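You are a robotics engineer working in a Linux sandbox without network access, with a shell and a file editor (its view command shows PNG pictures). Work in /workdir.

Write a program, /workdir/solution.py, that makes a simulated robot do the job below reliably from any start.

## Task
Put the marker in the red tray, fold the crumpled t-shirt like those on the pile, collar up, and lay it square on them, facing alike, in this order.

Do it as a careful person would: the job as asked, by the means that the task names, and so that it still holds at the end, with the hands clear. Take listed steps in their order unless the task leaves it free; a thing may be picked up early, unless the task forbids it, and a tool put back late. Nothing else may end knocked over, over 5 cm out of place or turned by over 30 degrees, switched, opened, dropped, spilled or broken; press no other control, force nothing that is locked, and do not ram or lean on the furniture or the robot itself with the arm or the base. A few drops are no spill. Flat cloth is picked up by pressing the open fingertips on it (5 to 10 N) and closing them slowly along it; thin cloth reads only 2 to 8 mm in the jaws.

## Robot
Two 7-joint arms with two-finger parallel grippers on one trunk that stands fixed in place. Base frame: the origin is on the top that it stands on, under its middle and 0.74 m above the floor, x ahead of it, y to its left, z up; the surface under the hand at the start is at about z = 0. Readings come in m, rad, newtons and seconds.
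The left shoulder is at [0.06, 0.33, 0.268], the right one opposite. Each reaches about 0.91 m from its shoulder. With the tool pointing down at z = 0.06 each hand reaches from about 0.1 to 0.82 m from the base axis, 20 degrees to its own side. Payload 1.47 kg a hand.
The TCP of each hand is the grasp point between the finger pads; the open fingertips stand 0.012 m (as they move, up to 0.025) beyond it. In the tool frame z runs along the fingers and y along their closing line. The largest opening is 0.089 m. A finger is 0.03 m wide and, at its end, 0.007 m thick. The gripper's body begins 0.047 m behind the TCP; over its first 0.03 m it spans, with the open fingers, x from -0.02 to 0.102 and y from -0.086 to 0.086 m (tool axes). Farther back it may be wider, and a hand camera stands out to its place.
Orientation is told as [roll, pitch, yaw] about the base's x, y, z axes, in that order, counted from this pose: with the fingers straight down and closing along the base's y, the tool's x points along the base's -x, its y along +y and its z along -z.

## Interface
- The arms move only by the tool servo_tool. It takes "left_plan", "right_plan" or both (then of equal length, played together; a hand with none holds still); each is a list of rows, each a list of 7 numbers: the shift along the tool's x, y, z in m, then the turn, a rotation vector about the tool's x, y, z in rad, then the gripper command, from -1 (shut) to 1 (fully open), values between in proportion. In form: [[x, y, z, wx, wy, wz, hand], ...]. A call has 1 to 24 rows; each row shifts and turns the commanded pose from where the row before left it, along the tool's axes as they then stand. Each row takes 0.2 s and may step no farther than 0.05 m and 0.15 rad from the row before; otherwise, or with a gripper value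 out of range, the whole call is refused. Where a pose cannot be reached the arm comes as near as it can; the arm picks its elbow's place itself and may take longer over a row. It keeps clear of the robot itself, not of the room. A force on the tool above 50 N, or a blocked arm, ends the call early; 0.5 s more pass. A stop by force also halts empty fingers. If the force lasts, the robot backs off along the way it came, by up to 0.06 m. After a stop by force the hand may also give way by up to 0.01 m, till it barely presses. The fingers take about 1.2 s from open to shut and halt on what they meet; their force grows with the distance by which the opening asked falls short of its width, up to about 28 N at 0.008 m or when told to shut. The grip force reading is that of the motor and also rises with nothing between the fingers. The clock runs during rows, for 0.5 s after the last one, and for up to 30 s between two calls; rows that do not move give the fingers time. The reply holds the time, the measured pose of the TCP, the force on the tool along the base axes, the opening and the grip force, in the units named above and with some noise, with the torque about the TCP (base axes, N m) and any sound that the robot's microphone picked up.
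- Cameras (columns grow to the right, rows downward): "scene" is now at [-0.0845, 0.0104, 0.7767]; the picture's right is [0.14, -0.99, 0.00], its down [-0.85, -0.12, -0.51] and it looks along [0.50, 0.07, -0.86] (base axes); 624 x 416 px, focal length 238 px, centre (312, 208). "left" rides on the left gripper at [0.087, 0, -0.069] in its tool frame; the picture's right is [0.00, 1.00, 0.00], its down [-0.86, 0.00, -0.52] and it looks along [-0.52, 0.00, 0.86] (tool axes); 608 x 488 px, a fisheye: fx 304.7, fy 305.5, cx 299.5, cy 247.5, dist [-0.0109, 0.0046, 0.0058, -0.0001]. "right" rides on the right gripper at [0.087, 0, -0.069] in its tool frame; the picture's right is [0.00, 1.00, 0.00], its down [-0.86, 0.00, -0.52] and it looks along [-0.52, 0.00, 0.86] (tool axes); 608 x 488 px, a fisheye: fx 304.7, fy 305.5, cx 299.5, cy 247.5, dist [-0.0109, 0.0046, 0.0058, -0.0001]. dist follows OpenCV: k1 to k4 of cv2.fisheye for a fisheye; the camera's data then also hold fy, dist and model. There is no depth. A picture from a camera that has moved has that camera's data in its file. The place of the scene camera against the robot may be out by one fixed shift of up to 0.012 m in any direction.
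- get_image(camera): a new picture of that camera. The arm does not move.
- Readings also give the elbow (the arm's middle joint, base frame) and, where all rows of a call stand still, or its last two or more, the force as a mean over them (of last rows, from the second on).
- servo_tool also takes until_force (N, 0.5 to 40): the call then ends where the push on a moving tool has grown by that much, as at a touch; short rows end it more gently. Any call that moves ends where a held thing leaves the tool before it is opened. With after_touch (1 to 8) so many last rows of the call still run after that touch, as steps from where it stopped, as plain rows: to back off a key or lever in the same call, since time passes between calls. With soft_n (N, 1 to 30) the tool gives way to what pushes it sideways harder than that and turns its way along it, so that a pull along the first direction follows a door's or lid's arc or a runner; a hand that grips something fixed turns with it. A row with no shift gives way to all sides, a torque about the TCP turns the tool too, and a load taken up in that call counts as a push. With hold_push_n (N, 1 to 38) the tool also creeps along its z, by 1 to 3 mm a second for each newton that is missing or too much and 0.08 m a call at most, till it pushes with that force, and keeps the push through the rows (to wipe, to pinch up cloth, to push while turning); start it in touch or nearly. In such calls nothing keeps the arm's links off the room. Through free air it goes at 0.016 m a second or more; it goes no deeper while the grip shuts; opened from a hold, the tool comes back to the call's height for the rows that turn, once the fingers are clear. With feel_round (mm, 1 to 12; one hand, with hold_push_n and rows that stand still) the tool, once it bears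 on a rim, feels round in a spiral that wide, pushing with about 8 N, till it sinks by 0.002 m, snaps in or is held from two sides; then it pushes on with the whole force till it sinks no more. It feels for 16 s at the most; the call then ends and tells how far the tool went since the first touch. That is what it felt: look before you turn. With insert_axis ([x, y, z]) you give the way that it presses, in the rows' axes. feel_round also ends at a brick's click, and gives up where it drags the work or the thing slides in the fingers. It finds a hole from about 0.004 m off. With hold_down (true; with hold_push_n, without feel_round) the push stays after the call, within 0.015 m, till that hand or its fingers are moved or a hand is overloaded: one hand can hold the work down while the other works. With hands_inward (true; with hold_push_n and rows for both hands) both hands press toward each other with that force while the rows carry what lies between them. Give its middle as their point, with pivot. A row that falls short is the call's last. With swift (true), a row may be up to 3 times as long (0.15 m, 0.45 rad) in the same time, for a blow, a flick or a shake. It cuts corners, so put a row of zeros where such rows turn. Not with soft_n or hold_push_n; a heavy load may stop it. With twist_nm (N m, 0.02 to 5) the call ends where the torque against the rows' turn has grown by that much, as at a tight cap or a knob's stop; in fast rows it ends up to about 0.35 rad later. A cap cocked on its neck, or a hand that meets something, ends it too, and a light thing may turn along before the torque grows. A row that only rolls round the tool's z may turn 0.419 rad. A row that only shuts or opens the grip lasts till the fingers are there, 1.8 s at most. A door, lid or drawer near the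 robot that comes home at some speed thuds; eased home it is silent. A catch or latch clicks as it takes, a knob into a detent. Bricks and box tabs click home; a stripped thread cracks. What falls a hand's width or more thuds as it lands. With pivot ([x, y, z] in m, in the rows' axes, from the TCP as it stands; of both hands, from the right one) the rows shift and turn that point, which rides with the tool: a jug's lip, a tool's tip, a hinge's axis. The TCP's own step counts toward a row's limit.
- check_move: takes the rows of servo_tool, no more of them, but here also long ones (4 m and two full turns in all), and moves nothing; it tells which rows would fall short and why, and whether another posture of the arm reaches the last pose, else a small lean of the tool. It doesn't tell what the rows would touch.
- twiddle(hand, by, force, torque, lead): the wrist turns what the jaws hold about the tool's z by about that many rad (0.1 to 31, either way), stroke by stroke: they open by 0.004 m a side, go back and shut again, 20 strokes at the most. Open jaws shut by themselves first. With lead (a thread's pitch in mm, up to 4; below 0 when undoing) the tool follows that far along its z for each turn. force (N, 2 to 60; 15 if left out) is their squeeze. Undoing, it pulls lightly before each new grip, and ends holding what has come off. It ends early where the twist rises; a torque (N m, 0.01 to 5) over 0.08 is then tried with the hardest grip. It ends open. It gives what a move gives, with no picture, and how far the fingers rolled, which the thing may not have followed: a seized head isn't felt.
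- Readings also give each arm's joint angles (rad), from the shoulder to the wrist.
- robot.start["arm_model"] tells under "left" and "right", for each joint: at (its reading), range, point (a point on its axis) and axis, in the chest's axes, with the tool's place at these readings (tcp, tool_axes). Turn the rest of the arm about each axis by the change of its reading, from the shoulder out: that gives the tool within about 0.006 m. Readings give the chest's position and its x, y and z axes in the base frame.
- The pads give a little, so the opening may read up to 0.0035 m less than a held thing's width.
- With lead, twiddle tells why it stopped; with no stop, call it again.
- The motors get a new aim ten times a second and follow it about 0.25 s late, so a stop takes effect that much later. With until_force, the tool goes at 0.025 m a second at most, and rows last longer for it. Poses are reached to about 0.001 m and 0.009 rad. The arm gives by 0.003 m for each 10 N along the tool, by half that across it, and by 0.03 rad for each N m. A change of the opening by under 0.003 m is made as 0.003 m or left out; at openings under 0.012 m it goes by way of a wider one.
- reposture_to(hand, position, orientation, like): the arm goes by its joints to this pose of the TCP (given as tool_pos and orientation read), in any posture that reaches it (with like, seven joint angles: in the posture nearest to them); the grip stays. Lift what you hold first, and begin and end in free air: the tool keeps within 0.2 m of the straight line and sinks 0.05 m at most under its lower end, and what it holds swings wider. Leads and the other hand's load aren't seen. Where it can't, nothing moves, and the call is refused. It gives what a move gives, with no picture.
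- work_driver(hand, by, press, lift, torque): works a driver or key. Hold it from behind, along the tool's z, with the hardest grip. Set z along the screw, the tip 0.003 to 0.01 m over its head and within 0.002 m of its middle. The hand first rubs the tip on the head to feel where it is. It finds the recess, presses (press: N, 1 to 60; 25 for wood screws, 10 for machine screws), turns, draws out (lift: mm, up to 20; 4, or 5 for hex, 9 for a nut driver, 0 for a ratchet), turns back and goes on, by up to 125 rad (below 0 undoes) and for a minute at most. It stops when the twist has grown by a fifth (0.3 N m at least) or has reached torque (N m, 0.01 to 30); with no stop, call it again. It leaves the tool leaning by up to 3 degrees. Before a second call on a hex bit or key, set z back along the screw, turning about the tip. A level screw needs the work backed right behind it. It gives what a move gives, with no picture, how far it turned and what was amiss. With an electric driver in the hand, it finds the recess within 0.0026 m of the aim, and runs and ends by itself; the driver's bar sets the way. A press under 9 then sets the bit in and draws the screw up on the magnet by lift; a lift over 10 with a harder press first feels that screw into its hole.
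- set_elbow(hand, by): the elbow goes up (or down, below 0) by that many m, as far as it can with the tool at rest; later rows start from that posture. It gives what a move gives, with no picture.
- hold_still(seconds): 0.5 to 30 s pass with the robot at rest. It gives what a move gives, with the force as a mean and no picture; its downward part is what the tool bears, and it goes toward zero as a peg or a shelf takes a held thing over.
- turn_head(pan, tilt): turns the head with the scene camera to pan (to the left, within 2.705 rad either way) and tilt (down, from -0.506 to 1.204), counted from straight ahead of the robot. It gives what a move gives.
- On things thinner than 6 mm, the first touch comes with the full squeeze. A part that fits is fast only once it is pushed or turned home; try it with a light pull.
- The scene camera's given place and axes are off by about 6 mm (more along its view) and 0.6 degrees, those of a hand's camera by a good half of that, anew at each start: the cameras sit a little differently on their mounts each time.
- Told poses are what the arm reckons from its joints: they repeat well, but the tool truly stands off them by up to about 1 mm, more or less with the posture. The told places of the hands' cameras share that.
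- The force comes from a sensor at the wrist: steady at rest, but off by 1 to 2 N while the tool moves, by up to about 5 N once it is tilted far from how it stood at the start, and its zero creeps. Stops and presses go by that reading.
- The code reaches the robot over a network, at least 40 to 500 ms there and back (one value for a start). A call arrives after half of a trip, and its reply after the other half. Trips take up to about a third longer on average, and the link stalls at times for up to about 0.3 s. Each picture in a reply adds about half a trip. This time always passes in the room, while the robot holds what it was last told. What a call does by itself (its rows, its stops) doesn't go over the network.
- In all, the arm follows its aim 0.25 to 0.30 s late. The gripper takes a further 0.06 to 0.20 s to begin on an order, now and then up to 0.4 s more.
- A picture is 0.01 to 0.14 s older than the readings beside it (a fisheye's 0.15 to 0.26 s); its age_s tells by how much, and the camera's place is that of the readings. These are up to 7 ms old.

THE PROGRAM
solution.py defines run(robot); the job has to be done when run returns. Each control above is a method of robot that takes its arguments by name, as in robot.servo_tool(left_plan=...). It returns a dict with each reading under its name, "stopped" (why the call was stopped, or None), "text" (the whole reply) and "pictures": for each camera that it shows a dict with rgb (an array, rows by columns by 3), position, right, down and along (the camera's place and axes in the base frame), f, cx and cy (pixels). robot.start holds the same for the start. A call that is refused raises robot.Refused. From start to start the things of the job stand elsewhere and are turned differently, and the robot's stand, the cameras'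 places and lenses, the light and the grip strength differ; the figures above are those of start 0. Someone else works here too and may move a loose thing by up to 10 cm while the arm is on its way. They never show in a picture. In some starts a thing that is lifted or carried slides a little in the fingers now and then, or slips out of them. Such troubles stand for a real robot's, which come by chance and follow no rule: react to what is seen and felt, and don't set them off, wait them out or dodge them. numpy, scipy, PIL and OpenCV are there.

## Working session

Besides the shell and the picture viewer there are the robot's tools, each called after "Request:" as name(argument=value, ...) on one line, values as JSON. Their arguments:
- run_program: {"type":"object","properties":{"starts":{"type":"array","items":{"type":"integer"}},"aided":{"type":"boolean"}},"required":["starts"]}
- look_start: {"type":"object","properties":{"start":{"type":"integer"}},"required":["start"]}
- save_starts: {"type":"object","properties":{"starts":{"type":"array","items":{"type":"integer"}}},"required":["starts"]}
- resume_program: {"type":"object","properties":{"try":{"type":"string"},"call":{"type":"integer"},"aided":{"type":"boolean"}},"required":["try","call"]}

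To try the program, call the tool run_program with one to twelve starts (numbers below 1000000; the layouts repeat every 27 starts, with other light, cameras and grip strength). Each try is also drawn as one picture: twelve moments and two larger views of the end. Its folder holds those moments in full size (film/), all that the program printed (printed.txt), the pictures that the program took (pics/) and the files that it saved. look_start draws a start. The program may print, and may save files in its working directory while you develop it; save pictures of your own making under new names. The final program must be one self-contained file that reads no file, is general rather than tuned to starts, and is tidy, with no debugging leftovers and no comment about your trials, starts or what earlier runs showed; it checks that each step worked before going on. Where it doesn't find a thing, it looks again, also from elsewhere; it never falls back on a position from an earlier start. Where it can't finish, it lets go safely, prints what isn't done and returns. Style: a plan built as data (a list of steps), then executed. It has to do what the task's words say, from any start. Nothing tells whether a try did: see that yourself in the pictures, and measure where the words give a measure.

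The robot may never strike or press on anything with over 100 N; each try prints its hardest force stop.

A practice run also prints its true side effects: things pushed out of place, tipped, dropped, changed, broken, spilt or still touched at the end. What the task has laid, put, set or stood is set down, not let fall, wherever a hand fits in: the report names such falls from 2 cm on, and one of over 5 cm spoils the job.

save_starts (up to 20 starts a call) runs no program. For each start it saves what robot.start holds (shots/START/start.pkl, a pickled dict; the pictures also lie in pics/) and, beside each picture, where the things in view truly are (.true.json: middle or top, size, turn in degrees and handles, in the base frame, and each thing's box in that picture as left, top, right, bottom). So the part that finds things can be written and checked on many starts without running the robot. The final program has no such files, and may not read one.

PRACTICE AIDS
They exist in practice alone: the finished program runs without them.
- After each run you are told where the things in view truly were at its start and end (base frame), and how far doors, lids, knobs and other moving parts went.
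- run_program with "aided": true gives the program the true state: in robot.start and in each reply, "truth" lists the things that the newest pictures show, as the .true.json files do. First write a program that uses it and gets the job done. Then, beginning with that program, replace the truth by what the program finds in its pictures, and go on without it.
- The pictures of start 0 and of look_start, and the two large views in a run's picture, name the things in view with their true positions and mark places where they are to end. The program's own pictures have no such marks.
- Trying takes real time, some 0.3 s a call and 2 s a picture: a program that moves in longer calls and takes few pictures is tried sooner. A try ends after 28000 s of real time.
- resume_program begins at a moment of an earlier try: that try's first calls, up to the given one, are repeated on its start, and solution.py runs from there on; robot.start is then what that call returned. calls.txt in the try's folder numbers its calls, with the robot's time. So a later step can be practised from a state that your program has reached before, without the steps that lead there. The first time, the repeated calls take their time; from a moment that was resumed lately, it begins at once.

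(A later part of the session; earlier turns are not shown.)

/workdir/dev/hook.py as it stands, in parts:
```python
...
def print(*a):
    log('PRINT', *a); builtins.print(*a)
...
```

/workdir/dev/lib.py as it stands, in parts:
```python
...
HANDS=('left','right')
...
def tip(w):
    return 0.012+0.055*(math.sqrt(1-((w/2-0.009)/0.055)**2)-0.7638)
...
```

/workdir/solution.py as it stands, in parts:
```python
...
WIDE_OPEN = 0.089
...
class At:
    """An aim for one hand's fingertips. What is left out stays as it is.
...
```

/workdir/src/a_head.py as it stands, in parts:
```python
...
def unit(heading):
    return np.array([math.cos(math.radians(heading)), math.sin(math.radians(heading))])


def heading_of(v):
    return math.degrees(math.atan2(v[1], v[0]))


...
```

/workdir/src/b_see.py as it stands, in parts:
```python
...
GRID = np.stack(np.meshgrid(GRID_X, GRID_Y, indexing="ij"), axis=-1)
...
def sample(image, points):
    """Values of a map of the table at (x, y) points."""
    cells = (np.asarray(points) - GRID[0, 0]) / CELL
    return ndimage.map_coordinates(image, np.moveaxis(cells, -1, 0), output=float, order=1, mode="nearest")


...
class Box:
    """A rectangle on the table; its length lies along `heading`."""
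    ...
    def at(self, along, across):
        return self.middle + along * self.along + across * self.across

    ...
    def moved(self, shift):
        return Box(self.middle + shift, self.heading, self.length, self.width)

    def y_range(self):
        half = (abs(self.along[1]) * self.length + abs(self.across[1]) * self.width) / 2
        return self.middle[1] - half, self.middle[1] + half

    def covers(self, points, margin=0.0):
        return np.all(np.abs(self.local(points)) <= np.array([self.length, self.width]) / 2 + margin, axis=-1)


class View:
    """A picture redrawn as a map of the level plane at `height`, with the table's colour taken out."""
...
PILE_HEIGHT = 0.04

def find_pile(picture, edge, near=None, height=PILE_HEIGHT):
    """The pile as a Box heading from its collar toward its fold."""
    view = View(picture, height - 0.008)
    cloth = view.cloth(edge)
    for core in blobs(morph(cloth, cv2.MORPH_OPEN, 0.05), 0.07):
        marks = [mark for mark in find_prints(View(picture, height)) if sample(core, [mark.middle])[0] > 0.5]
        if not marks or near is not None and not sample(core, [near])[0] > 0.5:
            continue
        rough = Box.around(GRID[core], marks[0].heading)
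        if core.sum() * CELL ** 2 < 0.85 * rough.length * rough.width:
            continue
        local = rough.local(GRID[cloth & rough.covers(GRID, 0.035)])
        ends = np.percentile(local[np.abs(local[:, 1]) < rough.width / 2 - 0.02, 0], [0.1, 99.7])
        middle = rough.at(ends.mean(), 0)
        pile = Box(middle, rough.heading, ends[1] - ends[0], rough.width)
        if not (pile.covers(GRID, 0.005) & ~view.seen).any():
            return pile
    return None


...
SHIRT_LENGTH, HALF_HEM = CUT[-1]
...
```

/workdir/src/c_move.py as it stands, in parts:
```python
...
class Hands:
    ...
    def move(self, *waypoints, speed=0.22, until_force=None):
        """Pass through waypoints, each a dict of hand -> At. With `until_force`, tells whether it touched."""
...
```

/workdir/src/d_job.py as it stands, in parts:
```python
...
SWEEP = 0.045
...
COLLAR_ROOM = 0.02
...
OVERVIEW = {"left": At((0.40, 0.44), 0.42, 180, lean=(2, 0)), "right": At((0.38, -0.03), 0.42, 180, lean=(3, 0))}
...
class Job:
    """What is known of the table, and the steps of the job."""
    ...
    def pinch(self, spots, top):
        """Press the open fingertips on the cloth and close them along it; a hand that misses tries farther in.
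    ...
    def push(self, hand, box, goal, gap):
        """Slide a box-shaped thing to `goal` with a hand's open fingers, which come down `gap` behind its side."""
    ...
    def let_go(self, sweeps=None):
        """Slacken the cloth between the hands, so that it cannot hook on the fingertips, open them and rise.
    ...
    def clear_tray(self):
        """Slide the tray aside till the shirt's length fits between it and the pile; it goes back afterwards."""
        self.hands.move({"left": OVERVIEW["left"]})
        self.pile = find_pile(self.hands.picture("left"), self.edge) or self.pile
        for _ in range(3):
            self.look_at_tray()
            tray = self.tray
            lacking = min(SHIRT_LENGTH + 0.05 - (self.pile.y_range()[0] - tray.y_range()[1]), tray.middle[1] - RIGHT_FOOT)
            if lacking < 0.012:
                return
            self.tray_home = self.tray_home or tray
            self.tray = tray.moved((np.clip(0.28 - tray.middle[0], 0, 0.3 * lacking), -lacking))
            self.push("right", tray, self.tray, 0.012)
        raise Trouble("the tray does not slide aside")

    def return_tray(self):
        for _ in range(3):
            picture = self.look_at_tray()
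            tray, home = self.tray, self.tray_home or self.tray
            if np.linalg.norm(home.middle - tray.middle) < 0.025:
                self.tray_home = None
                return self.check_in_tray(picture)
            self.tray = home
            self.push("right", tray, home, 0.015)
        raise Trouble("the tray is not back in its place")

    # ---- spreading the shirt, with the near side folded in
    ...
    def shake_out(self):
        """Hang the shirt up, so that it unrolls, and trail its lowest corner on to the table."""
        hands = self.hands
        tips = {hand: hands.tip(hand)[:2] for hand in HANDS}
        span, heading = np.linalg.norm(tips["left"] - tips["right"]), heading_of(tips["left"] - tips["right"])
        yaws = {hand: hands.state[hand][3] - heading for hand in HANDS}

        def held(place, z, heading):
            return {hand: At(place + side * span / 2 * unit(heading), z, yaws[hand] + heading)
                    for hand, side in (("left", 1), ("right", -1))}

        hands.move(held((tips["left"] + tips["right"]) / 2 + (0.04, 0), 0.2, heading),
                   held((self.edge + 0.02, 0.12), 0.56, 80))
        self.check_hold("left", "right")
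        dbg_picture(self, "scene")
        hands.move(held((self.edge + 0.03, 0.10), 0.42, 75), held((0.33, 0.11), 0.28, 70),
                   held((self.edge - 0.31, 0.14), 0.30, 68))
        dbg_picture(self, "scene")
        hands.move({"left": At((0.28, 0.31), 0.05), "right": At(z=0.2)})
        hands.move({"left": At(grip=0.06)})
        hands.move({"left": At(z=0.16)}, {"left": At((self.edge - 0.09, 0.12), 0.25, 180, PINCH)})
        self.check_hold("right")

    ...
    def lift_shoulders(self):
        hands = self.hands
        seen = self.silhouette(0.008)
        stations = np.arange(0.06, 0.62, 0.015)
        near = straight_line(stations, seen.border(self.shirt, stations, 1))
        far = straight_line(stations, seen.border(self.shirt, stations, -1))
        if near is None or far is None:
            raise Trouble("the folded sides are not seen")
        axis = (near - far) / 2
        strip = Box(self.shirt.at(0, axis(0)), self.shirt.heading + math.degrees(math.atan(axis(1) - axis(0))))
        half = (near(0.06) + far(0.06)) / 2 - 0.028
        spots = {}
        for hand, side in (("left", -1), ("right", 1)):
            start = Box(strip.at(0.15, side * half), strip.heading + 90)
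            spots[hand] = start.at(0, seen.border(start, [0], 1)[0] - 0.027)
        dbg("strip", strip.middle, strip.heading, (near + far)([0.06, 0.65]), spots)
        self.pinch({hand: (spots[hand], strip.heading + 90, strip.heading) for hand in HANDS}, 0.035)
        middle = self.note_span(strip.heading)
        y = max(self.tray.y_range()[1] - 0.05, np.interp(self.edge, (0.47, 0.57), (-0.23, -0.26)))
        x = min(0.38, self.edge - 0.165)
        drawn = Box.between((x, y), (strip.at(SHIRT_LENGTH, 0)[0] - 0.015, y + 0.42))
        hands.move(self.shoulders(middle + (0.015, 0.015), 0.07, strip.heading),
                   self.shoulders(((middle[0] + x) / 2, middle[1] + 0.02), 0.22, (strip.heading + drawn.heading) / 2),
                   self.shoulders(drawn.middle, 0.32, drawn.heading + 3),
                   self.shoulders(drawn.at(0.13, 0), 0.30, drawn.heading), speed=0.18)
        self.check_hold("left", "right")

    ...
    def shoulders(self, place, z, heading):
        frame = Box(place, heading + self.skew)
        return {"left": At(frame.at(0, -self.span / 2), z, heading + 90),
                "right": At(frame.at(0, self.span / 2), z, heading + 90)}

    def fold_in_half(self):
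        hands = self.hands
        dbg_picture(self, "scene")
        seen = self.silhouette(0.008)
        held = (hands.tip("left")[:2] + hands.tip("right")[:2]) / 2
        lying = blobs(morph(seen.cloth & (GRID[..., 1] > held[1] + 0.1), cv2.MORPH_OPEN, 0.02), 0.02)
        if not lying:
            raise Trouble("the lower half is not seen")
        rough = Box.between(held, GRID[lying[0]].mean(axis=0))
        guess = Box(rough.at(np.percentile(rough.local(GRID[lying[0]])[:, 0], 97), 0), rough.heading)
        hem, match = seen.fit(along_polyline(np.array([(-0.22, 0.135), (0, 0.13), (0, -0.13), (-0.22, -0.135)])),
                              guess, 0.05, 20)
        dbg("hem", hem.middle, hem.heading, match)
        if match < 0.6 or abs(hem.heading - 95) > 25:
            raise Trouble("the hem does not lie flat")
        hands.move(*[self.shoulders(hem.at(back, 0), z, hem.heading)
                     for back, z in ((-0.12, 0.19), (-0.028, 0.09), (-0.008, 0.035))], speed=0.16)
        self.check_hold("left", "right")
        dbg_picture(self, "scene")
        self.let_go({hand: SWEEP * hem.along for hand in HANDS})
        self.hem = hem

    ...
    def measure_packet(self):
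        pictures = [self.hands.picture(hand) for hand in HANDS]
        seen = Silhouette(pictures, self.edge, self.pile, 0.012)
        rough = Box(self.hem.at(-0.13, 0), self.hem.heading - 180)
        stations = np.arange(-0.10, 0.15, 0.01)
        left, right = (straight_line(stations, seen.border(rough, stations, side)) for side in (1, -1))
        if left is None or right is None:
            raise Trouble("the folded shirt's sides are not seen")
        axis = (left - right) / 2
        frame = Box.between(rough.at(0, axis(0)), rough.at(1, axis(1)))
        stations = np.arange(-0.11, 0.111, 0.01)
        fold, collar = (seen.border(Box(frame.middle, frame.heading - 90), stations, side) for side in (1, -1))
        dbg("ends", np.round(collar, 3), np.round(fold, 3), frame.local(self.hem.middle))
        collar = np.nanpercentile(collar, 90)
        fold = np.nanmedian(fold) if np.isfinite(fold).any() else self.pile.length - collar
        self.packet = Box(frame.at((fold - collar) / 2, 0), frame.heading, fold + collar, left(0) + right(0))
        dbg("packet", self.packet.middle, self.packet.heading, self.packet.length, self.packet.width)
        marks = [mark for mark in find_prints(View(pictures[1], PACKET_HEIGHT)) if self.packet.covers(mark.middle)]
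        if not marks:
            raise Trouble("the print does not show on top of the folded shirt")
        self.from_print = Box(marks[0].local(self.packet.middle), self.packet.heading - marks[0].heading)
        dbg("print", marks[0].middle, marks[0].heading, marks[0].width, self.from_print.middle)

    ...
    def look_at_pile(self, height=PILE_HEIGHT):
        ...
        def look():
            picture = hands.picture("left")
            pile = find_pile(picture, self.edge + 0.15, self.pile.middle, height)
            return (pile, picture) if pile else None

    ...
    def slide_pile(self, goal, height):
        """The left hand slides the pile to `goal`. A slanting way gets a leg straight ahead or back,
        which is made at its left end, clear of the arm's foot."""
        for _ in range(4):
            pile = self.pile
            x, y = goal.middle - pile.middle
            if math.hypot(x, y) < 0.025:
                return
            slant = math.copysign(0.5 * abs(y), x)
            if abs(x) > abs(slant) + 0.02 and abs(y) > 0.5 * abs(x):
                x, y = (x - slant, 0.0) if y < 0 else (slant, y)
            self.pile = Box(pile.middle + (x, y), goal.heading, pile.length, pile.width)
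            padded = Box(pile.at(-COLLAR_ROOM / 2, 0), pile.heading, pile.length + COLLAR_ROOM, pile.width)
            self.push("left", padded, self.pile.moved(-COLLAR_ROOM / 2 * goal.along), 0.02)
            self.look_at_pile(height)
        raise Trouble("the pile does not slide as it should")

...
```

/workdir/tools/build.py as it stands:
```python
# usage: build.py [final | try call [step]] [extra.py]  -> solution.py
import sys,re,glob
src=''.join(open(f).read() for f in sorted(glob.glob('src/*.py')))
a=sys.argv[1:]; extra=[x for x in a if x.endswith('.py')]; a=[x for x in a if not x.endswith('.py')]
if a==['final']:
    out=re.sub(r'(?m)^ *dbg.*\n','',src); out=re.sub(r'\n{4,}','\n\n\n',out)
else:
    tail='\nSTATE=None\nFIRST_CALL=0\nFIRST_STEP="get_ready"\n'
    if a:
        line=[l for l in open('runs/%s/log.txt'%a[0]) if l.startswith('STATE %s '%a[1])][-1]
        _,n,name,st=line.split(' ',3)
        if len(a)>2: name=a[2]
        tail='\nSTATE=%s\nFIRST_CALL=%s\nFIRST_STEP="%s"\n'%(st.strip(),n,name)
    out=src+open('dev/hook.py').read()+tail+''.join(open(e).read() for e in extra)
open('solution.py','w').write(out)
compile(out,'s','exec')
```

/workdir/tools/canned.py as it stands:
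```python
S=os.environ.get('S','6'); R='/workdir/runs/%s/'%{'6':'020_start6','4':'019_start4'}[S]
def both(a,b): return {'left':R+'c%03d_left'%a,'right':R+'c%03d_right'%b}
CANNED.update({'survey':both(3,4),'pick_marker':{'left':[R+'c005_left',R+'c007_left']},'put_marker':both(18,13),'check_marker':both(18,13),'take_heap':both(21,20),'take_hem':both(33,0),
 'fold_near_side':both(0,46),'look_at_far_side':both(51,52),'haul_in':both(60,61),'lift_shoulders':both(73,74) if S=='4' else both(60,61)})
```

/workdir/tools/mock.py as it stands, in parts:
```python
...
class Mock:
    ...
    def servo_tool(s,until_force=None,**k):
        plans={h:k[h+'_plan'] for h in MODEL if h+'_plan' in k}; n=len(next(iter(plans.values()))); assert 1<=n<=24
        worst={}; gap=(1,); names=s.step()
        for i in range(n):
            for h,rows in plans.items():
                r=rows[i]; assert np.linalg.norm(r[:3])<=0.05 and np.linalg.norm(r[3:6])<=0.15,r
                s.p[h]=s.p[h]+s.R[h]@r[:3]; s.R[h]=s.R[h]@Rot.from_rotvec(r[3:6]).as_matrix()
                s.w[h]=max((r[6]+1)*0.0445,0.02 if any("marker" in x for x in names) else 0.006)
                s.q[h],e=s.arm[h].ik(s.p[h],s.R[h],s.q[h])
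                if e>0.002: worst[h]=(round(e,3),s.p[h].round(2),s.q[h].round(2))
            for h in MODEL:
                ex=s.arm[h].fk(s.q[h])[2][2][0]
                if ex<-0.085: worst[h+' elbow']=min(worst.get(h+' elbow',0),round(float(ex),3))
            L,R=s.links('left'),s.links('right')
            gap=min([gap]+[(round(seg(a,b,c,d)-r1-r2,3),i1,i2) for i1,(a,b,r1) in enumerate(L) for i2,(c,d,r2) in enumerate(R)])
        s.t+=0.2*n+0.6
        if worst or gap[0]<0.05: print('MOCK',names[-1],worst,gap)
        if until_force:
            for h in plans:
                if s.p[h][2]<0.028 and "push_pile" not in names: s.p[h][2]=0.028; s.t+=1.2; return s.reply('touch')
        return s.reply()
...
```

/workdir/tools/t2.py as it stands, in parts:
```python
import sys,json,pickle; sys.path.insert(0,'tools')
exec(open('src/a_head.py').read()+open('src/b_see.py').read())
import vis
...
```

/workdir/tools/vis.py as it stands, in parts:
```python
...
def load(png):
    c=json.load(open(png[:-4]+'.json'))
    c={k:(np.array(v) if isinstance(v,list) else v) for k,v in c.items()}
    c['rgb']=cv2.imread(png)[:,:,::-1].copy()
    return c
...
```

```bash
cd /workdir && python3 - <<'E'
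p='src/b_see.py'; s=open(p).read()
def rep(a,b):
    global s
    assert s.count(a)==1,a
    s=s.replace(a,b)
rep('''def find_pile(picture, edge, near=None, height=PILE_HEIGHT):
    """The pile as a Box heading from its collar toward its fold."""
    view = View(picture, height - 0.008)
    cloth = view.cloth(edge)
''','''def find_pile(picture, edge, height=PILE_HEIGHT, apart_from=None):
    """The pile as a Box heading from its collar toward its fold."""
    view = View(picture, height - 0.008)
    cloth = view.cloth(edge)
    if apart_from is not None:
        cloth &= ~apart_from.covers(GRID, 0.002)
''')
rep("if not marks or near is not None and not sample(core, [near])[0] > 0.5:","if not marks:")
open(p,'w').write(s)
p='src/d_job.py'; s=open(p).read()
rep("find_pile(picture, self.edge + 0.15, self.pile.middle, height)","find_pile(picture, self.edge + 0.15, height, self.packet if height == PILE_HEIGHT else None)")
rep('''            self.pile = Box(pile.middle + (x, y), goal.heading, pile.length, pile.width)
            padded = Box(pile.at(-COLLAR_ROOM / 2, 0), pile.heading, pile.length + COLLAR_ROOM, pile.width)
            self.push("left", padded, self.pile.moved(-COLLAR_ROOM / 2 * goal.along), 0.02)
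''','''            padded = Box(pile.at(-COLLAR_ROOM / 2, 0), pile.heading, pile.length + COLLAR_ROOM, pile.width)
            self.push("left", padded, Box(padded.middle + (x, y), goal.heading), 0.02)
            self.pile = pile.moved((x, y))
''')
rep('''            self.tray = tray.moved((np.clip(0.28 - tray.middle[0], 0, 0.3 * lacking), -lacking))
            self.push("right", tray, self.tray, 0.012)
''','''            goal = tray.moved((np.clip(0.28 - tray.middle[0], 0, 0.3 * lacking), -lacking))
            self.push("right", tray, goal, 0.012)
            self.tray = goal
''')
rep('''            self.tray = home
            self.push("right", tray, home, 0.015)
''','''            self.push("right", tray, home, 0.015)
            self.tray = home
''')
open(p,'w').write(s)
E
cat > /tmp/x.py <<'E'
import os
L=os.environ.get('L','A')
E_,P_,T_={'A':(0.565,(0.283,0.589),((0.39,-0.193),0)),'B':(0.465,(0.184,0.589),((0.245,-0.21),-9)),'C':(0.615,(0.334,0.639),((0.455,-0.194),35)),'D':(0.615,(0.334,0.539),((0.474,-0.277),0))}[L]
def survey(self):
    self.edge=E_; self.pile=Box(P_,0,0.343,0.275); self.tray=Box(*T_,0.2,0.11)
    self.hands.move({"left": At((0.4,0.1), 0.2, 160)}); self.hands.move({"left": At(self.tray.middle, 0.15, grip=0.06)})
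def pick_marker(self): pass
def put_marker(self): pass
def check_marker(self): pass
def take_heap(self):
    self.hands.move(OVERVIEW); o=np.array([E_-0.565,P_[1]-0.589])
    self.pinch({"right": (o+(0.40,0.02), 200, 0), "left": (o+(0.30,0.39), 250, 0)}, 0.045)
def take_hem(self): self.pinch({"left": ((E_-0.15,0.33), 200, 0)}, 0.025)
class Silhouette:
    def __init__(s,*a): pass
    def fit(s,m,g,*a): return g,1.0
    def border(s,f,st,side): return np.full(len(st),0.132)
Job.seam_frame=lambda s,seen: None
find_pile=lambda *a: None
Job.check_in_tray=lambda s,p: None
def look_at_tray(self):
    self.hands.move({"right": At((max(self.tray.middle[0] + 0.03, 0.42), self.tray.middle[1]), 0.3, 180, WIDE_OPEN)}); print('tray',self.tray.middle)
Job.look_at_tray=look_at_tray
def look_at_pile(self,height=0):
    x, y = max(self.pile.middle[0], 0.30), min(self.pile.middle[1], 0.62)
    self.hands.move({"left": At((x+0.02,y), 0.42, 180, WIDE_OPEN, lean=(4, 0))}); print('pile',self.pile.middle)
Job.look_at_pile=look_at_pile
def fold_in_half(self):
    hands=self.hands; held = (hands.tip("left")[:2] + hands.tip("right")[:2]) / 2
    hem=Box(held+0.29*unit(hands.state['left'][3]-90),hands.state['left'][3]-90)
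    hands.move(*[self.shoulders(hem.at(back, 0), z, hem.heading) for back, z in ((-0.12, 0.19), (-0.03, 0.09), (-0.01, 0.035))], speed=0.16)
    self.let_go({hand: SWEEP * hem.along for hand in HANDS}); self.hem=hem
def measure_packet(self): self.packet=Box(self.hem.at(-0.135,0),self.hem.heading-180,0.352,0.272); print('packet',self.packet.middle,self.packet.heading)
def check_stack(self): self.look_at_pile()
PLAN=[s._replace(action=globals().get(s.action.__name__,s.action),retry_from=None) for s in PLAN]
E
sed -i 's/"push_pile" not in names/"push" not in names/' tools/mock.py
python3 tools/build.py /tmp/x.py && for L in A B C D; do echo == $L; L=$L python3 tools/mock.py 2>&1 | cut -c1-220; cp /tmp/mock/log.txt /tmp/log$L.txt; done
```

```text
== A
MOCK survey {'left elbow': -0.104} (np.float64(0.443), 4, 0)
tray [ 0.39  -0.193]
tray [ 0.39   -0.3285]
MOCK shake_out {'right elbow': -0.103} (np.float64(0.241), 2, 3)
MOCK shake_out {'right elbow': -0.105, 'left elbow': -0.085} (np.float64(0.222), 2, 3)
MOCK shake_out {'right elbow': -0.1} (np.float64(0.222), 2, 3)
MOCK shake_out {'left elbow': -0.124, 'right elbow': -0.1} (np.float64(0.192), 2, 3)
MOCK take_hem {'right elbow': -0.1} (np.float64(0.194), 2, 3)
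MOCK take_hem {'right elbow': -0.1} (np.float64(0.252), 1, 3)
MOCK take_hem {'right elbow': -0.1} (np.float64(0.252), 1, 3)
MOCK spread {'right elbow': -0.103} (np.float64(0.271), 2, 3)
MOCK lift_shoulders {} (np.float64(0.02), 4, 5)
MOCK lift_shoulders {} (np.float64(0.045), 4, 5)
MOCK lift_shoulders {} (np.float64(0.045), 4, 5)
MOCK lift_shoulders {} (np.float64(0.045), 4, 5)
MOCK lift_shoulders {} (np.float64(0.021), 3, 3)
MOCK fold_in_half {} (np.float64(0.041), 4, 5)
MOCK fold_in_half {} (np.float64(0.047), 4, 5)
packet [0.313  0.0185] -76.40851900224067
pile [0.283 0.589]
MOCK fetch_pile {'left elbow': -0.098} (np.float64(0.42), 1, 4)
MOCK fetch_pile {'left elbow': -0.09} (np.float64(0.426), 0, 6)
MOCK fetch_pile {'left elbow': -0.089} (np.float64(0.426), 0, 6)
MOCK fetch_pile {'left elbow': -0.125} (np.float64(0.426), 0, 6)
MOCK fetch_pile {'left elbow': -0.126} (np.float64(0.302), 3, 3)
pile [0.3945 0.371 ]
MOCK lift_packet {} (np.float64(0.039), 4, 5)
MOCK lift_packet {} (np.float64(0.047), 4, 5)
MOCK lay_packet {'left elbow': -0.099} (np.float64(0.061), 4, 5)
MOCK lay_packet {'left elbow': -0.099} (np.float64(0.067), 4, 5)
pile [0.3945 0.371 ]
tray [ 0.39   -0.3285]
tray [ 0.39  -0.193]
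MOCK return_pile {'left elbow': -0.1} (np.float64(0.496), 5, 4)
pile [0.283 0.589]
Done: the marker is in the tray, and the shirt lies folded on the pile.
time 197.4
== B
MOCK survey {'left elbow': -0.104} (np.float64(0.443), 4, 0)
MOCK clear_tray {'left elbow': -0.103} (np.float64(0.145), 4, 0)
tray [ 0.245 -0.21 ]
tray [ 0.28   -0.3435]
MOCK take_heap {'left elbow': -0.089} (np.float64(0.282), 0, 3)
MOCK shake_out {'right elbow': -0.14} (np.float64(0.223), 1, 3)
MOCK shake_out {'right elbow': -0.147} (np.float64(0.221), 1, 3)
MOCK shake_out {'right elbow': -0.147} (np.float64(0.221), 1, 3)
MOCK shake_out {'left elbow': -0.123, 'right elbow': -0.147} (np.float64(0.192), 2, 3)
MOCK take_hem {'right elbow': -0.147} (np.float64(0.194), 2, 3)
MOCK take_hem {'right elbow': -0.147} (np.float64(0.219), 1, 3)
MOCK take_hem {'right elbow': -0.147} (np.float64(0.22), 1, 3)
MOCK spread {'right elbow': -0.146} (np.float64(0.245), 1, 3)
MOCK lift_shoulders {} (np.float64(0.02), 4, 5)
MOCK lift_shoulders {} (np.float64(0.047), 4, 5)
MOCK lift_shoulders {} (np.float64(0.047), 4, 5)
MOCK lift_shoulders {} (np.float64(0.047), 4, 5)
MOCK lift_shoulders {} (np.float64(-0.019), 3, 3)
MOCK fold_in_half {} (np.float64(0.048), 4, 5)
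MOCK fold_in_half {} (np.float64(0.023), 2, 3)
packet [0.2695 0.0534] -83.85411886069153
pile [0.184 0.589]
MOCK fetch_pile {'left elbow': -0.161} (np.float64(0.413), 1, 4)
MOCK fetch_pile {'left elbow': -0.146} (np.float64(0.426), 0, 6)
MOCK fetch_pile {'left elbow': -0.182} (np.float64(0.426), 0, 6)
MOCK fetch_pile {'left elbow': -0.182} (np.float64(0.426), 0, 6)
MOCK fetch_pile {'left elbow': -0.183} (np.float64(0.425), 1, 4)
pile [0.2867 0.589 ]
MOCK fetch_pile {'left elbow': -0.136} (np.float64(0.425), 1, 4)
MOCK fetch_pile {'left elbow': -0.131} (np.float64(0.426), 0, 6)
MOCK fetch_pile {'left elbow': -0.132} (np.float64(0.426), 0, 6)
MOCK fetch_pile {'left elbow': -0.142} (np.float64(0.426), 0, 6)
MOCK fetch_pile {'left elbow': -0.14} (np.float64(0.323), 3, 3)
pile [0.385  0.3924]
MOCK lift_packet {} (np.float64(0.038), 4, 5)
MOCK lift_packet {'right elbow': -0.085} (np.float64(0.053), 4, 5)
MOCK lay_packet {'left elbow': -0.108} (np.float64(0.06), 4, 5)
MOCK lay_packet {'left elbow': -0.114} (np.float64(0.061), 1, 6)
pile [0.385  0.3924]
tray [ 0.28   -0.3435]
tray [ 0.245 -0.21 ]
MOCK return_pile {'left elbow': -0.109} (np.float64(0.512), 5, 4)
pile [0.2867 0.589 ]
pile [0.184 0.589]
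Done: the marker is in the tray, and the shirt lies folded on the pile.
time 232.0
== C
MOCK survey {'left elbow': -0.104} (np.float64(0.443), 4, 0)
tray [ 0.455 -0.194]
tray [ 0.455  -0.3259]
MOCK shake_out {'left elbow': -0.087} (np.float64(0.232), 2, 3)
MOCK shake_out {'left elbow': -0.124} (np.float64(0.194), 3, 3)
MOCK lift_shoulders {} (np.float64(0.027), 4, 5)
MOCK lift_shoulders {} (np.float64(0.02), 3, 3)
MOCK fold_in_half {} (np.float64(0.043), 4, 5)
MOCK fold_in_half {} (np.float64(0.039), 2, 3)
packet [0.3309 0.0207] -80.08138373134824
pile [0.334 0.639]
pile [0.3995 0.367 ]
MOCK lift_packet {} (np.float64(0.04), 4, 5)
MOCK lift_packet {} (np.float64(0.049), 4, 5)
pile [0.3995 0.367 ]
tray [ 0.455  -0.3259]
tray [ 0.455 -0.194]
pile [0.334 0.639]
Done: the marker is in the tray, and the shirt lies folded on the pile.
time 196.19999999999996
== D
MOCK survey {'left elbow': -0.104} (np.float64(0.443), 4, 0)
tray [ 0.474 -0.277]
tray [ 0.474  -0.3785]
MOCK take_heap {'left elbow': -0.086} (np.float64(0.281), 3, 3)
MOCK shake_out {'left elbow': -0.087} (np.float64(0.229), 2, 3)
MOCK shake_out {'left elbow': -0.124} (np.float64(0.193), 3, 3)
MOCK lift_shoulders {} (np.float64(0.012), 2, 2)
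MOCK lift_shoulders {} (np.float64(0.033), 2, 3)
MOCK lift_shoulders {} (np.float64(0.036), 2, 3)
MOCK lift_shoulders {} (np.float64(0.038), 4, 5)
MOCK lift_shoulders {} (np.float64(-0.002), 2, 2)
MOCK fold_in_half {} (np.float64(0.044), 4, 5)
MOCK fold_in_half {} (np.float64(0.041), 2, 3)
packet [0.3309 0.0207] -80.08138373134824
pile [0.334 0.539]
MOCK fetch_pile {'left elbow': -0.101} (np.float64(0.423), 1, 4)
MOCK fetch_pile {'left elbow': -0.11} (np.float64(0.426), 0, 6)
MOCK fetch_pile {'left elbow': -0.112} (np.float64(0.299), 3, 3)
pile [0.3995 0.367 ]
MOCK lift_packet {} (np.float64(0.04), 4, 5)
MOCK lift_packet {} (np.float64(0.049), 4, 5)
MOCK lay_packet {'left elbow': -0.102} (np.float64(0.06), 4, 5)
MOCK lay_packet {'left elbow': -0.105} (np.float64(0.067), 4, 5)
pile [0.3995 0.367 ]
tray [ 0.474  -0.3785]
tray [ 0.474 -0.277]
MOCK return_pile {'left elbow': -0.105} (np.float64(0.535), 5, 4)
pile [0.334 0.539]
Done: the marker is in the tray, and the shirt lies folded on the pile.
time 196.8
```

```bash
cd /workdir && python3 - <<'E'
p='src/d_job.py'; s=open(p).read()
def rep(a,b):
    global s
    assert s.count(a)==1,a
    s=s.replace(a,b)
def cut(start,end,new):
    global s
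    i=s.index(start); j=s.index(end,i); s=s[:i]+new+s[j:]
cut("        y = max(self.tray.y_range()[1] - 0.05","        self.check_hold",'''        aloft = np.array([min(0.38, self.edge - 0.135), -0.15])
        heading = heading_of(strip.at(SHIRT_LENGTH, 0) * (1, 0) + (0.0, 0.25) - aloft)
        hands.move(self.shoulders(middle + (0.015, 0.025), 0.07, strip.heading),
                   self.shoulders((0.4 * middle[0] + 0.6 * aloft[0], aloft[1]), 0.22, (strip.heading + heading) / 2),
                   self.shoulders(aloft, 0.39, heading), speed=0.18)
''')
rep("GRID[..., 1] > held[1] + 0.1)","GRID[..., 1] > held[1] + 0.16)")
rep("for back, z in ((-0.12, 0.19), (-0.028, 0.09), (-0.008, 0.035))]","for back, z in ((-0.30, 0.30), (-0.12, 0.19), (-0.028, 0.09), (-0.008, 0.035))]")
open(p,'w').write(s)
E
sed -i 's/held+0.29\*unit/held+0.335*unit/; s/((-0.12, 0.19), (-0.03/((-0.3,0.3),(-0.12, 0.19), (-0.03/' /tmp/x.py
python3 tools/build.py /tmp/x.py && for L in A B C D; do echo == $L; L=$L python3 tools/mock.py 2>&1 | grep -E "lift_sh|in_half|packet|spread|near|far|haul" | cut -c1-220; cp /tmp/mock/log.txt /tmp/log$L.txt; done; awk '/STATE.*spread/{f=1} /STATE.*measure_packet/{f=0} f' /tmp/logB.txt | grep -v pic | sed 's/ F \[0, 0, 0\]//; s/STATE \([0-9]* [a-z_]*\).*/STATE \1/' | cut -c1-150
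```

```text
== A
MOCK spread {'right elbow': -0.103} (np.float64(0.271), 2, 3)
MOCK lift_shoulders {} (np.float64(0.02), 4, 5)
MOCK lift_shoulders {} (np.float64(0.045), 4, 5)
MOCK lift_shoulders {} (np.float64(0.045), 4, 5)
MOCK lift_shoulders {} (np.float64(0.045), 4, 5)
MOCK lift_shoulders {} (np.float64(0.033), 4, 5)
MOCK fold_in_half {} (np.float64(0.035), 4, 5)
MOCK fold_in_half {} (np.float64(0.038), 2, 3)
packet [0.3377 0.0455] -77.7918536895101
MOCK lay_packet {'left elbow': -0.097} (np.float64(0.061), 4, 5)
MOCK lay_packet {'left elbow': -0.095} (np.float64(0.064), 1, 6)
== B
MOCK spread {'right elbow': -0.146} (np.float64(0.245), 1, 3)
MOCK lift_shoulders {} (np.float64(0.02), 4, 5)
MOCK lift_shoulders {} (np.float64(0.047), 4, 5)
MOCK lift_shoulders {} (np.float64(0.047), 4, 5)
MOCK lift_shoulders {} (np.float64(0.047), 4, 5)
MOCK lift_shoulders {} (np.float64(0.033), 4, 5)
MOCK fold_in_half {} (np.float64(0.035), 4, 5)
MOCK fold_in_half {} (np.float64(0.028), 2, 3)
packet [0.3002 0.0478] -81.43768252954561
MOCK lift_packet {} (np.float64(0.041), 4, 5)
MOCK lay_packet {'left elbow': -0.106} (np.float64(0.06), 4, 5)
MOCK lay_packet {'left elbow': -0.11} (np.float64(0.06), 1, 6)
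== C
MOCK lift_shoulders {} (np.float64(0.027), 4, 5)
MOCK lift_shoulders {} (np.float64(0.033), 4, 5)
MOCK fold_in_half {} (np.float64(0.036), 4, 5)
MOCK fold_in_half {} (np.float64(0.028), 2, 3)
packet [0.3511 0.0479] -81.68756344386108
== D
MOCK lift_shoulders {} (np.float64(0.012), 2, 2)
MOCK lift_shoulders {} (np.float64(0.033), 2, 3)
MOCK lift_shoulders {} (np.float64(0.036), 2, 3)
MOCK lift_shoulders {} (np.float64(0.038), 4, 5)
MOCK lift_shoulders {} (np.float64(0.033), 4, 5)
MOCK fold_in_half {} (np.float64(0.036), 4, 5)
MOCK fold_in_half {} (np.float64(0.03), 2, 3)
packet [0.3511 0.0479] -81.68756344386108
MOCK lay_packet {'left elbow': -0.102} (np.float64(0.059), 4, 5)
MOCK lay_packet {'left elbow': -0.104} (np.float64(0.072), 1, 6)
STATE 27 spread
[28] servo_tool rows=22 t=65.8 real=1 
      l [0.5149, 0.4106, 0.5545] [12.0, 2.0, -90.0] w 0.006 q [-0.23, 0.04, 0.06, 1.07, -0.0, 1.82, 1.4] E 
      r [0.5136, -0.1411, 0.554] [15.0, 6.0, -89.0] w 0.006 q [0.13, 0.07, 0.29, 1.08, -0.03, 1.72, -1.16] E 
[29] servo_tool rows=7 t=67.8 real=1 
      l [0.585, 0.4215, 0.425] [-0.0, -0.0, -90.0] w 0.006 q [-0.22, 0.29, 0.06, 1.1, -0.02, 1.75, 1.41] E 
      r [0.5833, -0.1391, 0.4249] [4.0, 1.0, -90.0] w 0.006 q [0.15, 0.32, 0.27, 1.09, -0.09, 1.67, -1.17] E 
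PRINT tension 0.0
[30] set_elbow rows=0 t=67.8 real=1 
      l [0.585, 0.4215, 0.425] [-0.0, -0.0, -90.0] w 0.006 q [-0.17, 0.29, 0.0, 1.1, -0.0, 1.75, 1.4] E 
[31] set_elbow rows=0 t=67.8 real=1 
      r [0.5833, -0.1391, 0.4249] [4.0, 1.0, -90.0] w 0.006 q [0.35, 0.31, 0.01, 1.09, -0.0, 1.67, -1.22] E 
[33] servo_tool rows=14 t=71.2 real=1 
      l [0.34, 0.4359, 0.08] [-0.0, -0.0, -90.0] w 0.006 q [-0.28, -0.3, -0.09, 2.83, -0.04, 0.61, 1.24] E 
      r [0.3, -0.1335, 0.08] [0.0, 0.0, -90.0] w 0.006 q [0.54, -0.26, 0.16, 2.8, 0.07, 0.6, -0.94] E 
[34] servo_tool rows=6 t=73.0 real=1 
      l [0.1814, 0.4469, 0.2044] [-30.0, -26.0, -83.0] w 0.006 q [-0.41, -0.43, -0.32, 2.53, -0.07, 1.7, 0.92] E 
      r [0.1289, -0.1236, 0.2466] [-10.0, -28.0, -87.0] w 0.006 q [0.72, -0.47, 0.45, 2.38, 0.12, 1.72, -0.51] E 
[35] servo_tool rows=2 t=74.0 real=1 
      l [0.1947, 0.4399, 0.1217] [-24.0, -18.0, -86.0] w 0.006 q [-0.4, -0.42, -0.29, 2.75, -0.09, 1.32, 0.99] E 
      r [0.1336, -0.1211, 0.1874] [-9.0, -24.0, -88.0] w 0.006 q [0.72, -0.47, 0.47, 2.54, 0.15, 1.48, -0.52] E 
STATE 35 fold_near_side
PRINT near side [ 0.24   -0.2435] 87.47182025878986 1.0
[37] servo_tool rows=10 t=76.6 real=1 
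      l [0.2023, 0.4355, 0.044] [-13.0, -9.0, -89.0] w 0.006 q [-0.41, -0.42, -0.28, 3.02, -0.16, 0.82, 1.05] E 
      r [0.1864, -0.1328, 0.0509] [-2.0, -3.0, -90.0] w 0.006 q [0.71, -0.43, 0.37, 3.02, 0.27, 0.6, -0.75] E 
PRINT ease 0.0
PRINT ease 0.0
[39] servo_tool rows=1 t=77.4 real=1 
      l [0.2023, 0.4355, 0.044] [-13.0, -9.0, -89.0] w 0.05 q [-0.41, -0.42, -0.28, 3.02, -0.16, 0.82, 1.05] E 
      r [0.1864, -0.1328, 0.0509] [-2.0, -3.0, -90.0] w 0.05 q [0.71, -0.43, 0.37, 3.02, 0.27, 0.6, -0.75] E 
[40] servo_tool rows=20 t=82.0 real=1 
      l [0.3992, 0.44, 0.445] [0.0, 2.0, -180.0] w 0.05 q [0.07, -0.38, -0.28, 1.78, -0.1, 1.7, -0.21] E 
      r [0.3786, -0.03, 0.4449] [-0.0, 3.0, 180.0] w 0.05 q [0.31, -0.11, 0.43, 1.53, 0.01, 1.67, 0.73] E 
STATE 40 look_at_far_side
PRINT far side [ 0.24   -0.2435] 87.47182025878986 1.0  
0.132
STATE 42 haul_in
PRINT short {'left': np.float64(0.06484762375691261), 'right': np.float64(0.1462123007806248)}
[43] servo_tool rows=11 t=84.8 real=1 
      l [0.443, 0.3882, 0.045] [0.0, -0.0, 177.0] w 0.04 q [0.14, 0.09, -0.28, 2.55, 0.05, 0.5, -0.23] E 
      r [0.4429, -0.1744, 0.045] [-0.0, 0.0, 177.0] w 0.04 q [0.16, 0.16, 0.22, 2.46, -0.07, 0.53, 0.48] E 
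[44] servo_tool rows=2 t=87.0 real=1 touch
      l [0.443, 0.3882, 0.028] [0.0, -0.0, 177.0] w 0.04 q [0.13, 0.18, -0.26, 2.55, 0.11, 0.42, -0.28] E 
[45] servo_tool rows=2 t=89.2 real=1 touch
      r [0.4429, -0.1744, 0.028] [-0.0, 0.0, 177.0] w 0.04 q [0.17, 0.24, 0.2, 2.46, -0.11, 0.45, 0.51] E 
[46] servo_tool rows=2 t=90.2 real=1 
      l [0.443, 0.3882, 0.027] [0.0, -0.0, 177.0] w 0.006 q [0.13, 0.15, -0.27, 2.55, 0.09, 0.44, -0.26] E 
      r [0.4429, -0.1744, 0.027] [-0.0, 0.0, 177.0] w 0.006 q [0.17, 0.22, 0.21, 2.46, -0.1, 0.47, 0.5] E 
[47] servo_tool rows=9 t=92.6 real=1 
      l [0.3562, 0.392, 0.0457] [0.0, -0.0, 177.0] w 0.006 q [0.09, -0.16, -0.32, 2.84, -0.12, 0.46, -0.17] E 
      r [0.3427, -0.1699, 0.047] [-0.0, 0.0, 177.0] w 0.006 q [0.22, -0.1, 0.3, 2.77, 0.06, 0.47, 0.51] E 
PRINT ease 0.0
PRINT ease 0.0
[48] servo_tool rows=1 t=93.4 real=1 
      l [0.3562, 0.392, 0.0457] [0.0, -0.0, 177.0] w 0.05 q [0.09, -0.16, -0.32, 2.84, -0.12, 0.46, -0.17] E 
      r [0.3427, -0.1699, 0.047] [-0.0, 0.0, 177.0] w 0.05 q [0.22, -0.1, 0.3, 2.77, 0.06, 0.47, 0.51] E 
[49] servo_tool rows=12 t=96.4 real=1 
      l [0.3992, 0.44, 0.445] [0.0, 2.0, -180.0] w 0.05 q [0.08, -0.38, -0.29, 1.78, -0.1, 1.7, -0.2] E 
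      r [0.3787, -0.03, 0.445] [-0.0, 3.0, 180.0] w 0.05 q [0.29, -0.11, 0.44, 1.53, 0.01, 1.67, 0.73] E 
PRINT hauled {'left': np.float64(0.08687530528073996), 'right': np.float64(0.10030890882513839)} {'left': array([0.443 , 0.3882]), 'right': array([ 0.
STATE 51 fold_far_side
[52] servo_tool rows=14 t=99.8 real=1 
      l [0.403, 0.3849, 0.05] [-0.0, -0.0, -93.0] w 0.04 q [-0.15, -0.04, -0.01, 2.69, -0.0, 0.49, 1.37] E 
      r [0.435, -0.1069, 0.05] [-0.0, -0.0, 87.0] w 0.04 q [0.13, 0.22, 0.4, 2.37, -0.16, 0.57, 2.27] E 
[53] servo_tool rows=2 t=102.0 real=1 touch
      l [0.403, 0.3849, 0.028] [-0.0, -0.0, -93.0] w 0.04 q [-0.15, 0.07, -0.01, 2.69, 0.0, 0.37, 1.37] E 
[54] servo_tool rows=2 t=104.2 real=1 touch
      r [0.435, -0.1069, 0.028] [-0.0, -0.0, 87.0] w 0.04 q [0.15, 0.31, 0.36, 2.37, -0.23, 0.49, 2.32] E 
[55] servo_tool rows=2 t=105.2 real=1 
      l [0.403, 0.3849, 0.027] [-0.0, -0.0, -93.0] w 0.006 q [-0.15, 0.05, -0.01, 2.69, 0.0, 0.4, 1.37] E 
      r [0.435, -0.1069, 0.027] [-0.0, -0.0, 87.0] w 0.006 q [0.15, 0.29, 0.37, 2.37, -0.21, 0.51, 2.31] E 
[56] servo_tool rows=15 t=108.8 real=1 
      l [0.329, 0.3882, 0.045] [-0.0, -0.0, -93.0] w 0.006 q [-0.17, -0.25, -0.04, 2.93, -0.03, 0.46, 1.33] E 
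      r [0.2763, -0.0999, 0.051] [-0.0, -0.0, 87.0] w 0.006 q [0.25, -0.16, 0.61, 2.79, 0.2, 0.49, 2.29] E 
PRINT ease 0.0
PRINT ease 0.0
[57] servo_tool rows=1 t=109.6 real=1 
      l [0.329, 0.3882, 0.045] [-0.0, -0.0, -93.0] w 0.05 q [-0.17, -0.25, -0.04, 2.93, -0.03, 0.46, 1.33] E 
      r [0.2763, -0.0999, 0.051] [-0.0, -0.0, 87.0] w 0.05 q [0.25, -0.16, 0.61, 2.79, 0.2, 0.49, 2.29] E 
[58] servo_tool rows=19 t=114.0 real=1 
      l [0.3992, 0.44, 0.445] [0.0, 2.0, -180.0] w 0.05 q [0.1, -0.38, -0.3, 1.78, -0.11, 1.7, -0.2] E 
      r [0.3787, -0.03, 0.445] [-0.0, 3.0, -180.0] w 0.05 q [0.44, -0.1, 0.31, 1.53, -0.0, 1.67, 0.74] E 
STATE 58 lift_shoulders
PRINT strip [ 0.24   -0.2435] 87.47182025878986 [0.264 0.264] {'left': array([ 0.3459, -0.2031]), 'right': array([ 0.1381, -0.194 ])}
[61] servo_tool rows=19 t=118.4 real=1 
      l [0.3459, -0.2031, 0.06] [0.0, -0.0, 177.0] w 0.04 q [0.71, 0.7, 0.46, 1.62, -0.37, 0.91, 1.26] E 
      r [0.1428, -0.1859, 0.0582] [20.0, -10.0, 176.0] w 0.04 q [0.62, -0.44, 0.5, 2.95, 0.24, 0.99, 0.9] E 
[62] servo_tool rows=3 t=120.8 real=1 touch
      l [0.3459, -0.2031, 0.028] [0.0, -0.0, 177.0] w 0.04 q [0.73, 0.77, 0.43, 1.63, -0.4, 0.83, 1.28] E 
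[63] servo_tool rows=3 t=123.2 real=1 touch
      r [0.1428, -0.1859, 0.028] [20.0, -10.0, 176.0] w 0.04 q [0.56, -0.23, 0.55, 2.97, 0.19, 0.77, 0.96] E 
[64] servo_tool rows=2 t=124.2 real=1 
      l [0.3459, -0.2031, 0.027] [0.0, -0.0, 177.0] w 0.006 q [0.72, 0.76, 0.43, 1.63, -0.4, 0.84, 1.27] E 
      r [0.1428, -0.1859, 0.027] [20.0, -10.0, 176.0] w 0.006 q [0.58, -0.29, 0.54, 2.97, 0.21, 0.82, 0.94] E 
[65] servo_tool rows=13 t=127.4 real=1 
      l [0.4324, -0.1312, 0.4147] [8.0, 5.0, -171.0] w 0.006 q [0.55, 0.38, 0.5, 1.09, -0.2, 1.56, 1.14] E 
      r [0.2318, -0.1592, 0.4132] [13.0, -18.0, -174.0] w 0.006 q [0.5, -0.42, 0.2, 1.88, 0.05, 2.06, 0.53] E 
STATE 65 fold_in_half
[66] servo_tool rows=18 t=131.6 real=1 
      l [0.3864, 0.1872, 0.06] [0.0, -0.0, -171.0] w 0.006 q [0.15, -0.04, 0.27, 2.65, 0.02, 0.53, 0.54] E 
      r [0.1768, 0.1556, 0.06] [0.0, -0.0, -171.0] w 0.006 q [0.75, 0.42, 0.61, 2.11, -0.36, 0.71, 1.44] E 
PRINT ease 0.0
PRINT ease 0.0
[67] servo_tool rows=1 t=132.4 real=1 
      l [0.3864, 0.1872, 0.06] [0.0, -0.0, -171.0] w 0.05 q [0.15, -0.04, 0.27, 2.65, 0.02, 0.53, 0.54] E 
      r [0.1768, 0.1556, 0.06] [0.0, -0.0, -171.0] w 0.05 q [0.75, 0.42, 0.61, 2.11, -0.36, 0.71, 1.44] E 
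[68] servo_tool rows=16 t=136.2 real=1 
      l [0.3992, 0.44, 0.445] [0.0, 2.0, -180.0] w 0.05 q [-0.09, -0.37, -0.17, 1.78, -0.05, 1.69, -0.25] E 
      r [0.3787, -0.03, 0.445] [0.0, 3.0, -180.0] w 0.05 q [0.28, -0.11, 0.45, 1.53, 0.01, 1.67, 0.73] E 
```

```bash
cd /workdir && cat dev/lib.py | head -70; python3 - <<'E'
import pickle
s=pickle.load(open('shots/14/start.pkl','rb'))
m=s['arm_model']['right']
for j in (m['joints'] if 'joints' in m else m): print(j)
E
```

```text
import math, time, json
import numpy as np
import cv2
from scipy.spatial.transform import Rotation as Rot

HANDS=('left','right')
MODEL={'left': {'at': [1.39085, -0.88366, -0.76306, 2.20749, -0.56566, 1.64253, -2.34136], 'range': [[-3.05433, 3.05433], [-2.02458, 2.05949], [-3.05433, 3.05433], [-0.05236, 3.15905], [-3.05433, 3.05433], [-1.65806, 3.10669], [-3.05433, 3.05433]], 'point': [[0.06, 0.33, 0.0], [0.06, 0.33, 0.0], [0.0195, 0.5529, 0.1859], [0.0595, 0.5357, 0.2152], [0.324, 0.323, 0.3052], [0.324, 0.323, 0.3052], [0.377, 0.2685, 0.2082]], 'axis': [[0.0, 0.0, -1.0], [0.9839, 0.179, 0.0], [0.1383, -0.7606, -0.6343], [0.6325, 0.5607, -0.5343], [-0.695, 0.7154, -0.0721], [0.7172, 0.6968, 0.0004], [-0.0005, 0.0, 1.0]], 'slides': [False, False, False, False, False, False, False], 'tcp': [0.3771, 0.2685, 0.0584], 'tool_axes': [[-1.0, -0.0004, -0.0005], [-0.0004, 1.0, 0.0], [0.0005, 0.0, -1.0]]}, 'right': {'at': [0.63111, -0.16197, 0.07034, 1.9696, 0.01134, 1.33413, -2.4459], 'range': [[-3.05433, 3.05433], [-2.02458, 2.05949], [-3.05433, 3.05433], [-0.05236, 3.15905], [-3.05433, 3.05433], [-1.65806, 3.10669], [-3.05433, 3.05433]], 'point': [[0.06, -0.33, 0.0], [0.06, -0.33, 0.0], [0.0219, -0.3579, 0.2892], [0.0614, -0.3244, 0.2976], [0.3299, -0.0981, 0.2924], [0.3299, -0.0981, 0.2924], [0.3881,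 -0.0494, 0.1954]], 'axis': [[0.0, 0.0, 1.0], [-0.59, 0.8074, 0.0], [-0.1301, -0.0951, 0.9869], [-0.6445, 0.7645, -0.0113], [0.7448, 0.6244, -0.2351], [-0.6425, 0.7663, -0.0003], [-0.0003, -0.0007, -1.0]], 'slides': [False, False, False, False, False, False, False], 'tcp': [0.3881, -0.0495, 0.0456], 'tool_axes': [[-1.0, -0.002, 0.0003], [-0.002, 1.0, -0.0007], [-0.0003, -0.0007, -1.0]]}}
def log(*a):
    with open('log.txt','a') as f: print(*a,file=f)
DOWN=np.diag([-1.0,1.0,-1.0])
def ori(yaw=0.0,lean=0.0,toward=0.0):
    """yaw about z (deg); then the fingers lean by `lean` deg so that they point toward heading `toward`."""
    t=math.radians(toward)
    ax=np.array([math.sin(t),-math.cos(t),0.0])
    return Rot.from_rotvec(ax*math.radians(lean)).as_matrix()@Rot.from_euler('z',yaw,degrees=True).as_matrix()@DOWN
def rpy(R): return Rot.from_matrix(R@DOWN.T).as_euler('xyz')
def from_rpy(a): return Rot.from_euler('xyz',a).as_matrix()@DOWN
def gcmd(w): return float(np.clip(2*w/0.089-1,-1,1))

class Rig:
    def __init__(s,robot):
        s.robot=robot; s.p={}; s.R={}; s.g={}; s.n=0; s.t0=time.time()
        s.take(robot.start)
        for h in HANDS:
            w=robot.start[h+'_gripper_width']
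            s.g[h]=gcmd(w) if w>0.015 else -1.0
    def take(s,r,sync=False):
        s.n+=1
        if 'left_tool_pos' in r:
            s.last=r
            for h in HANDS:
                p=np.array(r[h+'_tool_pos'],float); R=from_rpy(r[h+'_orientation'])
                if h not in s.p or sync or r['stopped'] or np.linalg.norm(p-s.p[h])>0.012 or Rot.from_matrix(R.T@s.R[h]).magnitude()>0.1:
                    if h in s.p and not sync and not r['stopped']: log('SHORT',h,p,s.p[h])
                    s.p[h]=p; s.R[h]=R
        return r
    def status(s,tag=''):
        r=s.last
        log('[%d] %s t=%.1f real=%.0f stop=%s'%(s.n-1,tag,r['clock'],time.time()-s.t0,(r['stopped'] or '')[:70]))
        for h in HANDS:
            log('    ',h[0],r[h+'_tool_pos'],np.round(np.degrees(r[h+'_orientation'])).tolist(),'F',r[h+'_contact_force'],'w',r[h+'_gripper_width'],r[h+'_finger_force'],'q',np.round(r[h+'_joint angles'],2).tolist())
    def path(s,keys,speed=0.2,turn=0.7):
        """keys: list of {hand:(p,R,g)}; None keeps the value. Returns dense per-hand lists."""
        hands=[h for h in HANDS if any(h in k for k in keys)]
        cur={h:(s.p[h],s.R[h],s.g[h]) for h in hands}
        out={h:[] for h in hands}
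        for k in keys:
            nxt={}; n=k.get('rows',1); v=k.get('speed',speed)
            for h in hands:
                t=tuple(k.get(h,()))+(None,)*3
                nxt[h]=tuple(cur[h][i] if t[i] is None else (np.array(t[i],float) if i<2 else t[i]) for i in range(3))
                d=np.linalg.norm(nxt[h][0]-cur[h][0]); a=Rot.from_matrix(cur[h][1].T@nxt[h][1]).magnitude()
                n=max(n,math.ceil(d/(v*0.2)-1e-6),math.ceil(a/(turn*0.2)-1e-6))
            for h in hands:
                w=Rot.from_matrix(cur[h][1].T@nxt[h][1]).as_rotvec()
                for i in range(1,n+1):
                    f=i/n
                    out[h].append((cur[h][0]+f*(nxt[h][0]-cur[h][0]),cur[h][1]@Rot.from_rotvec(w*f).as_matrix(),cur[h][2]+f*(nxt[h][2]-cur[h][2])))
            cur=nxt
        return out
    def rows(s,h,seq,p,R):
        rows=[]
        for q,Q,g in seq:
            rows.append([*map(float,R.T@(q-p)),*map(float,Rot.from_matrix(R.T@Q).as_rotvec()),float(g)])
            p,R=q,Q
        return rows
    def move(s,*keys,speed=0.2,turn=0.65,**kw):
        out=s.path(keys,speed,turn)
        n=len(next(iter(out.values())))
        calls=math.ceil(n/24); per=math.ceil(n/calls)
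at
range
point
axis
slides
tcp
tool_axes
```

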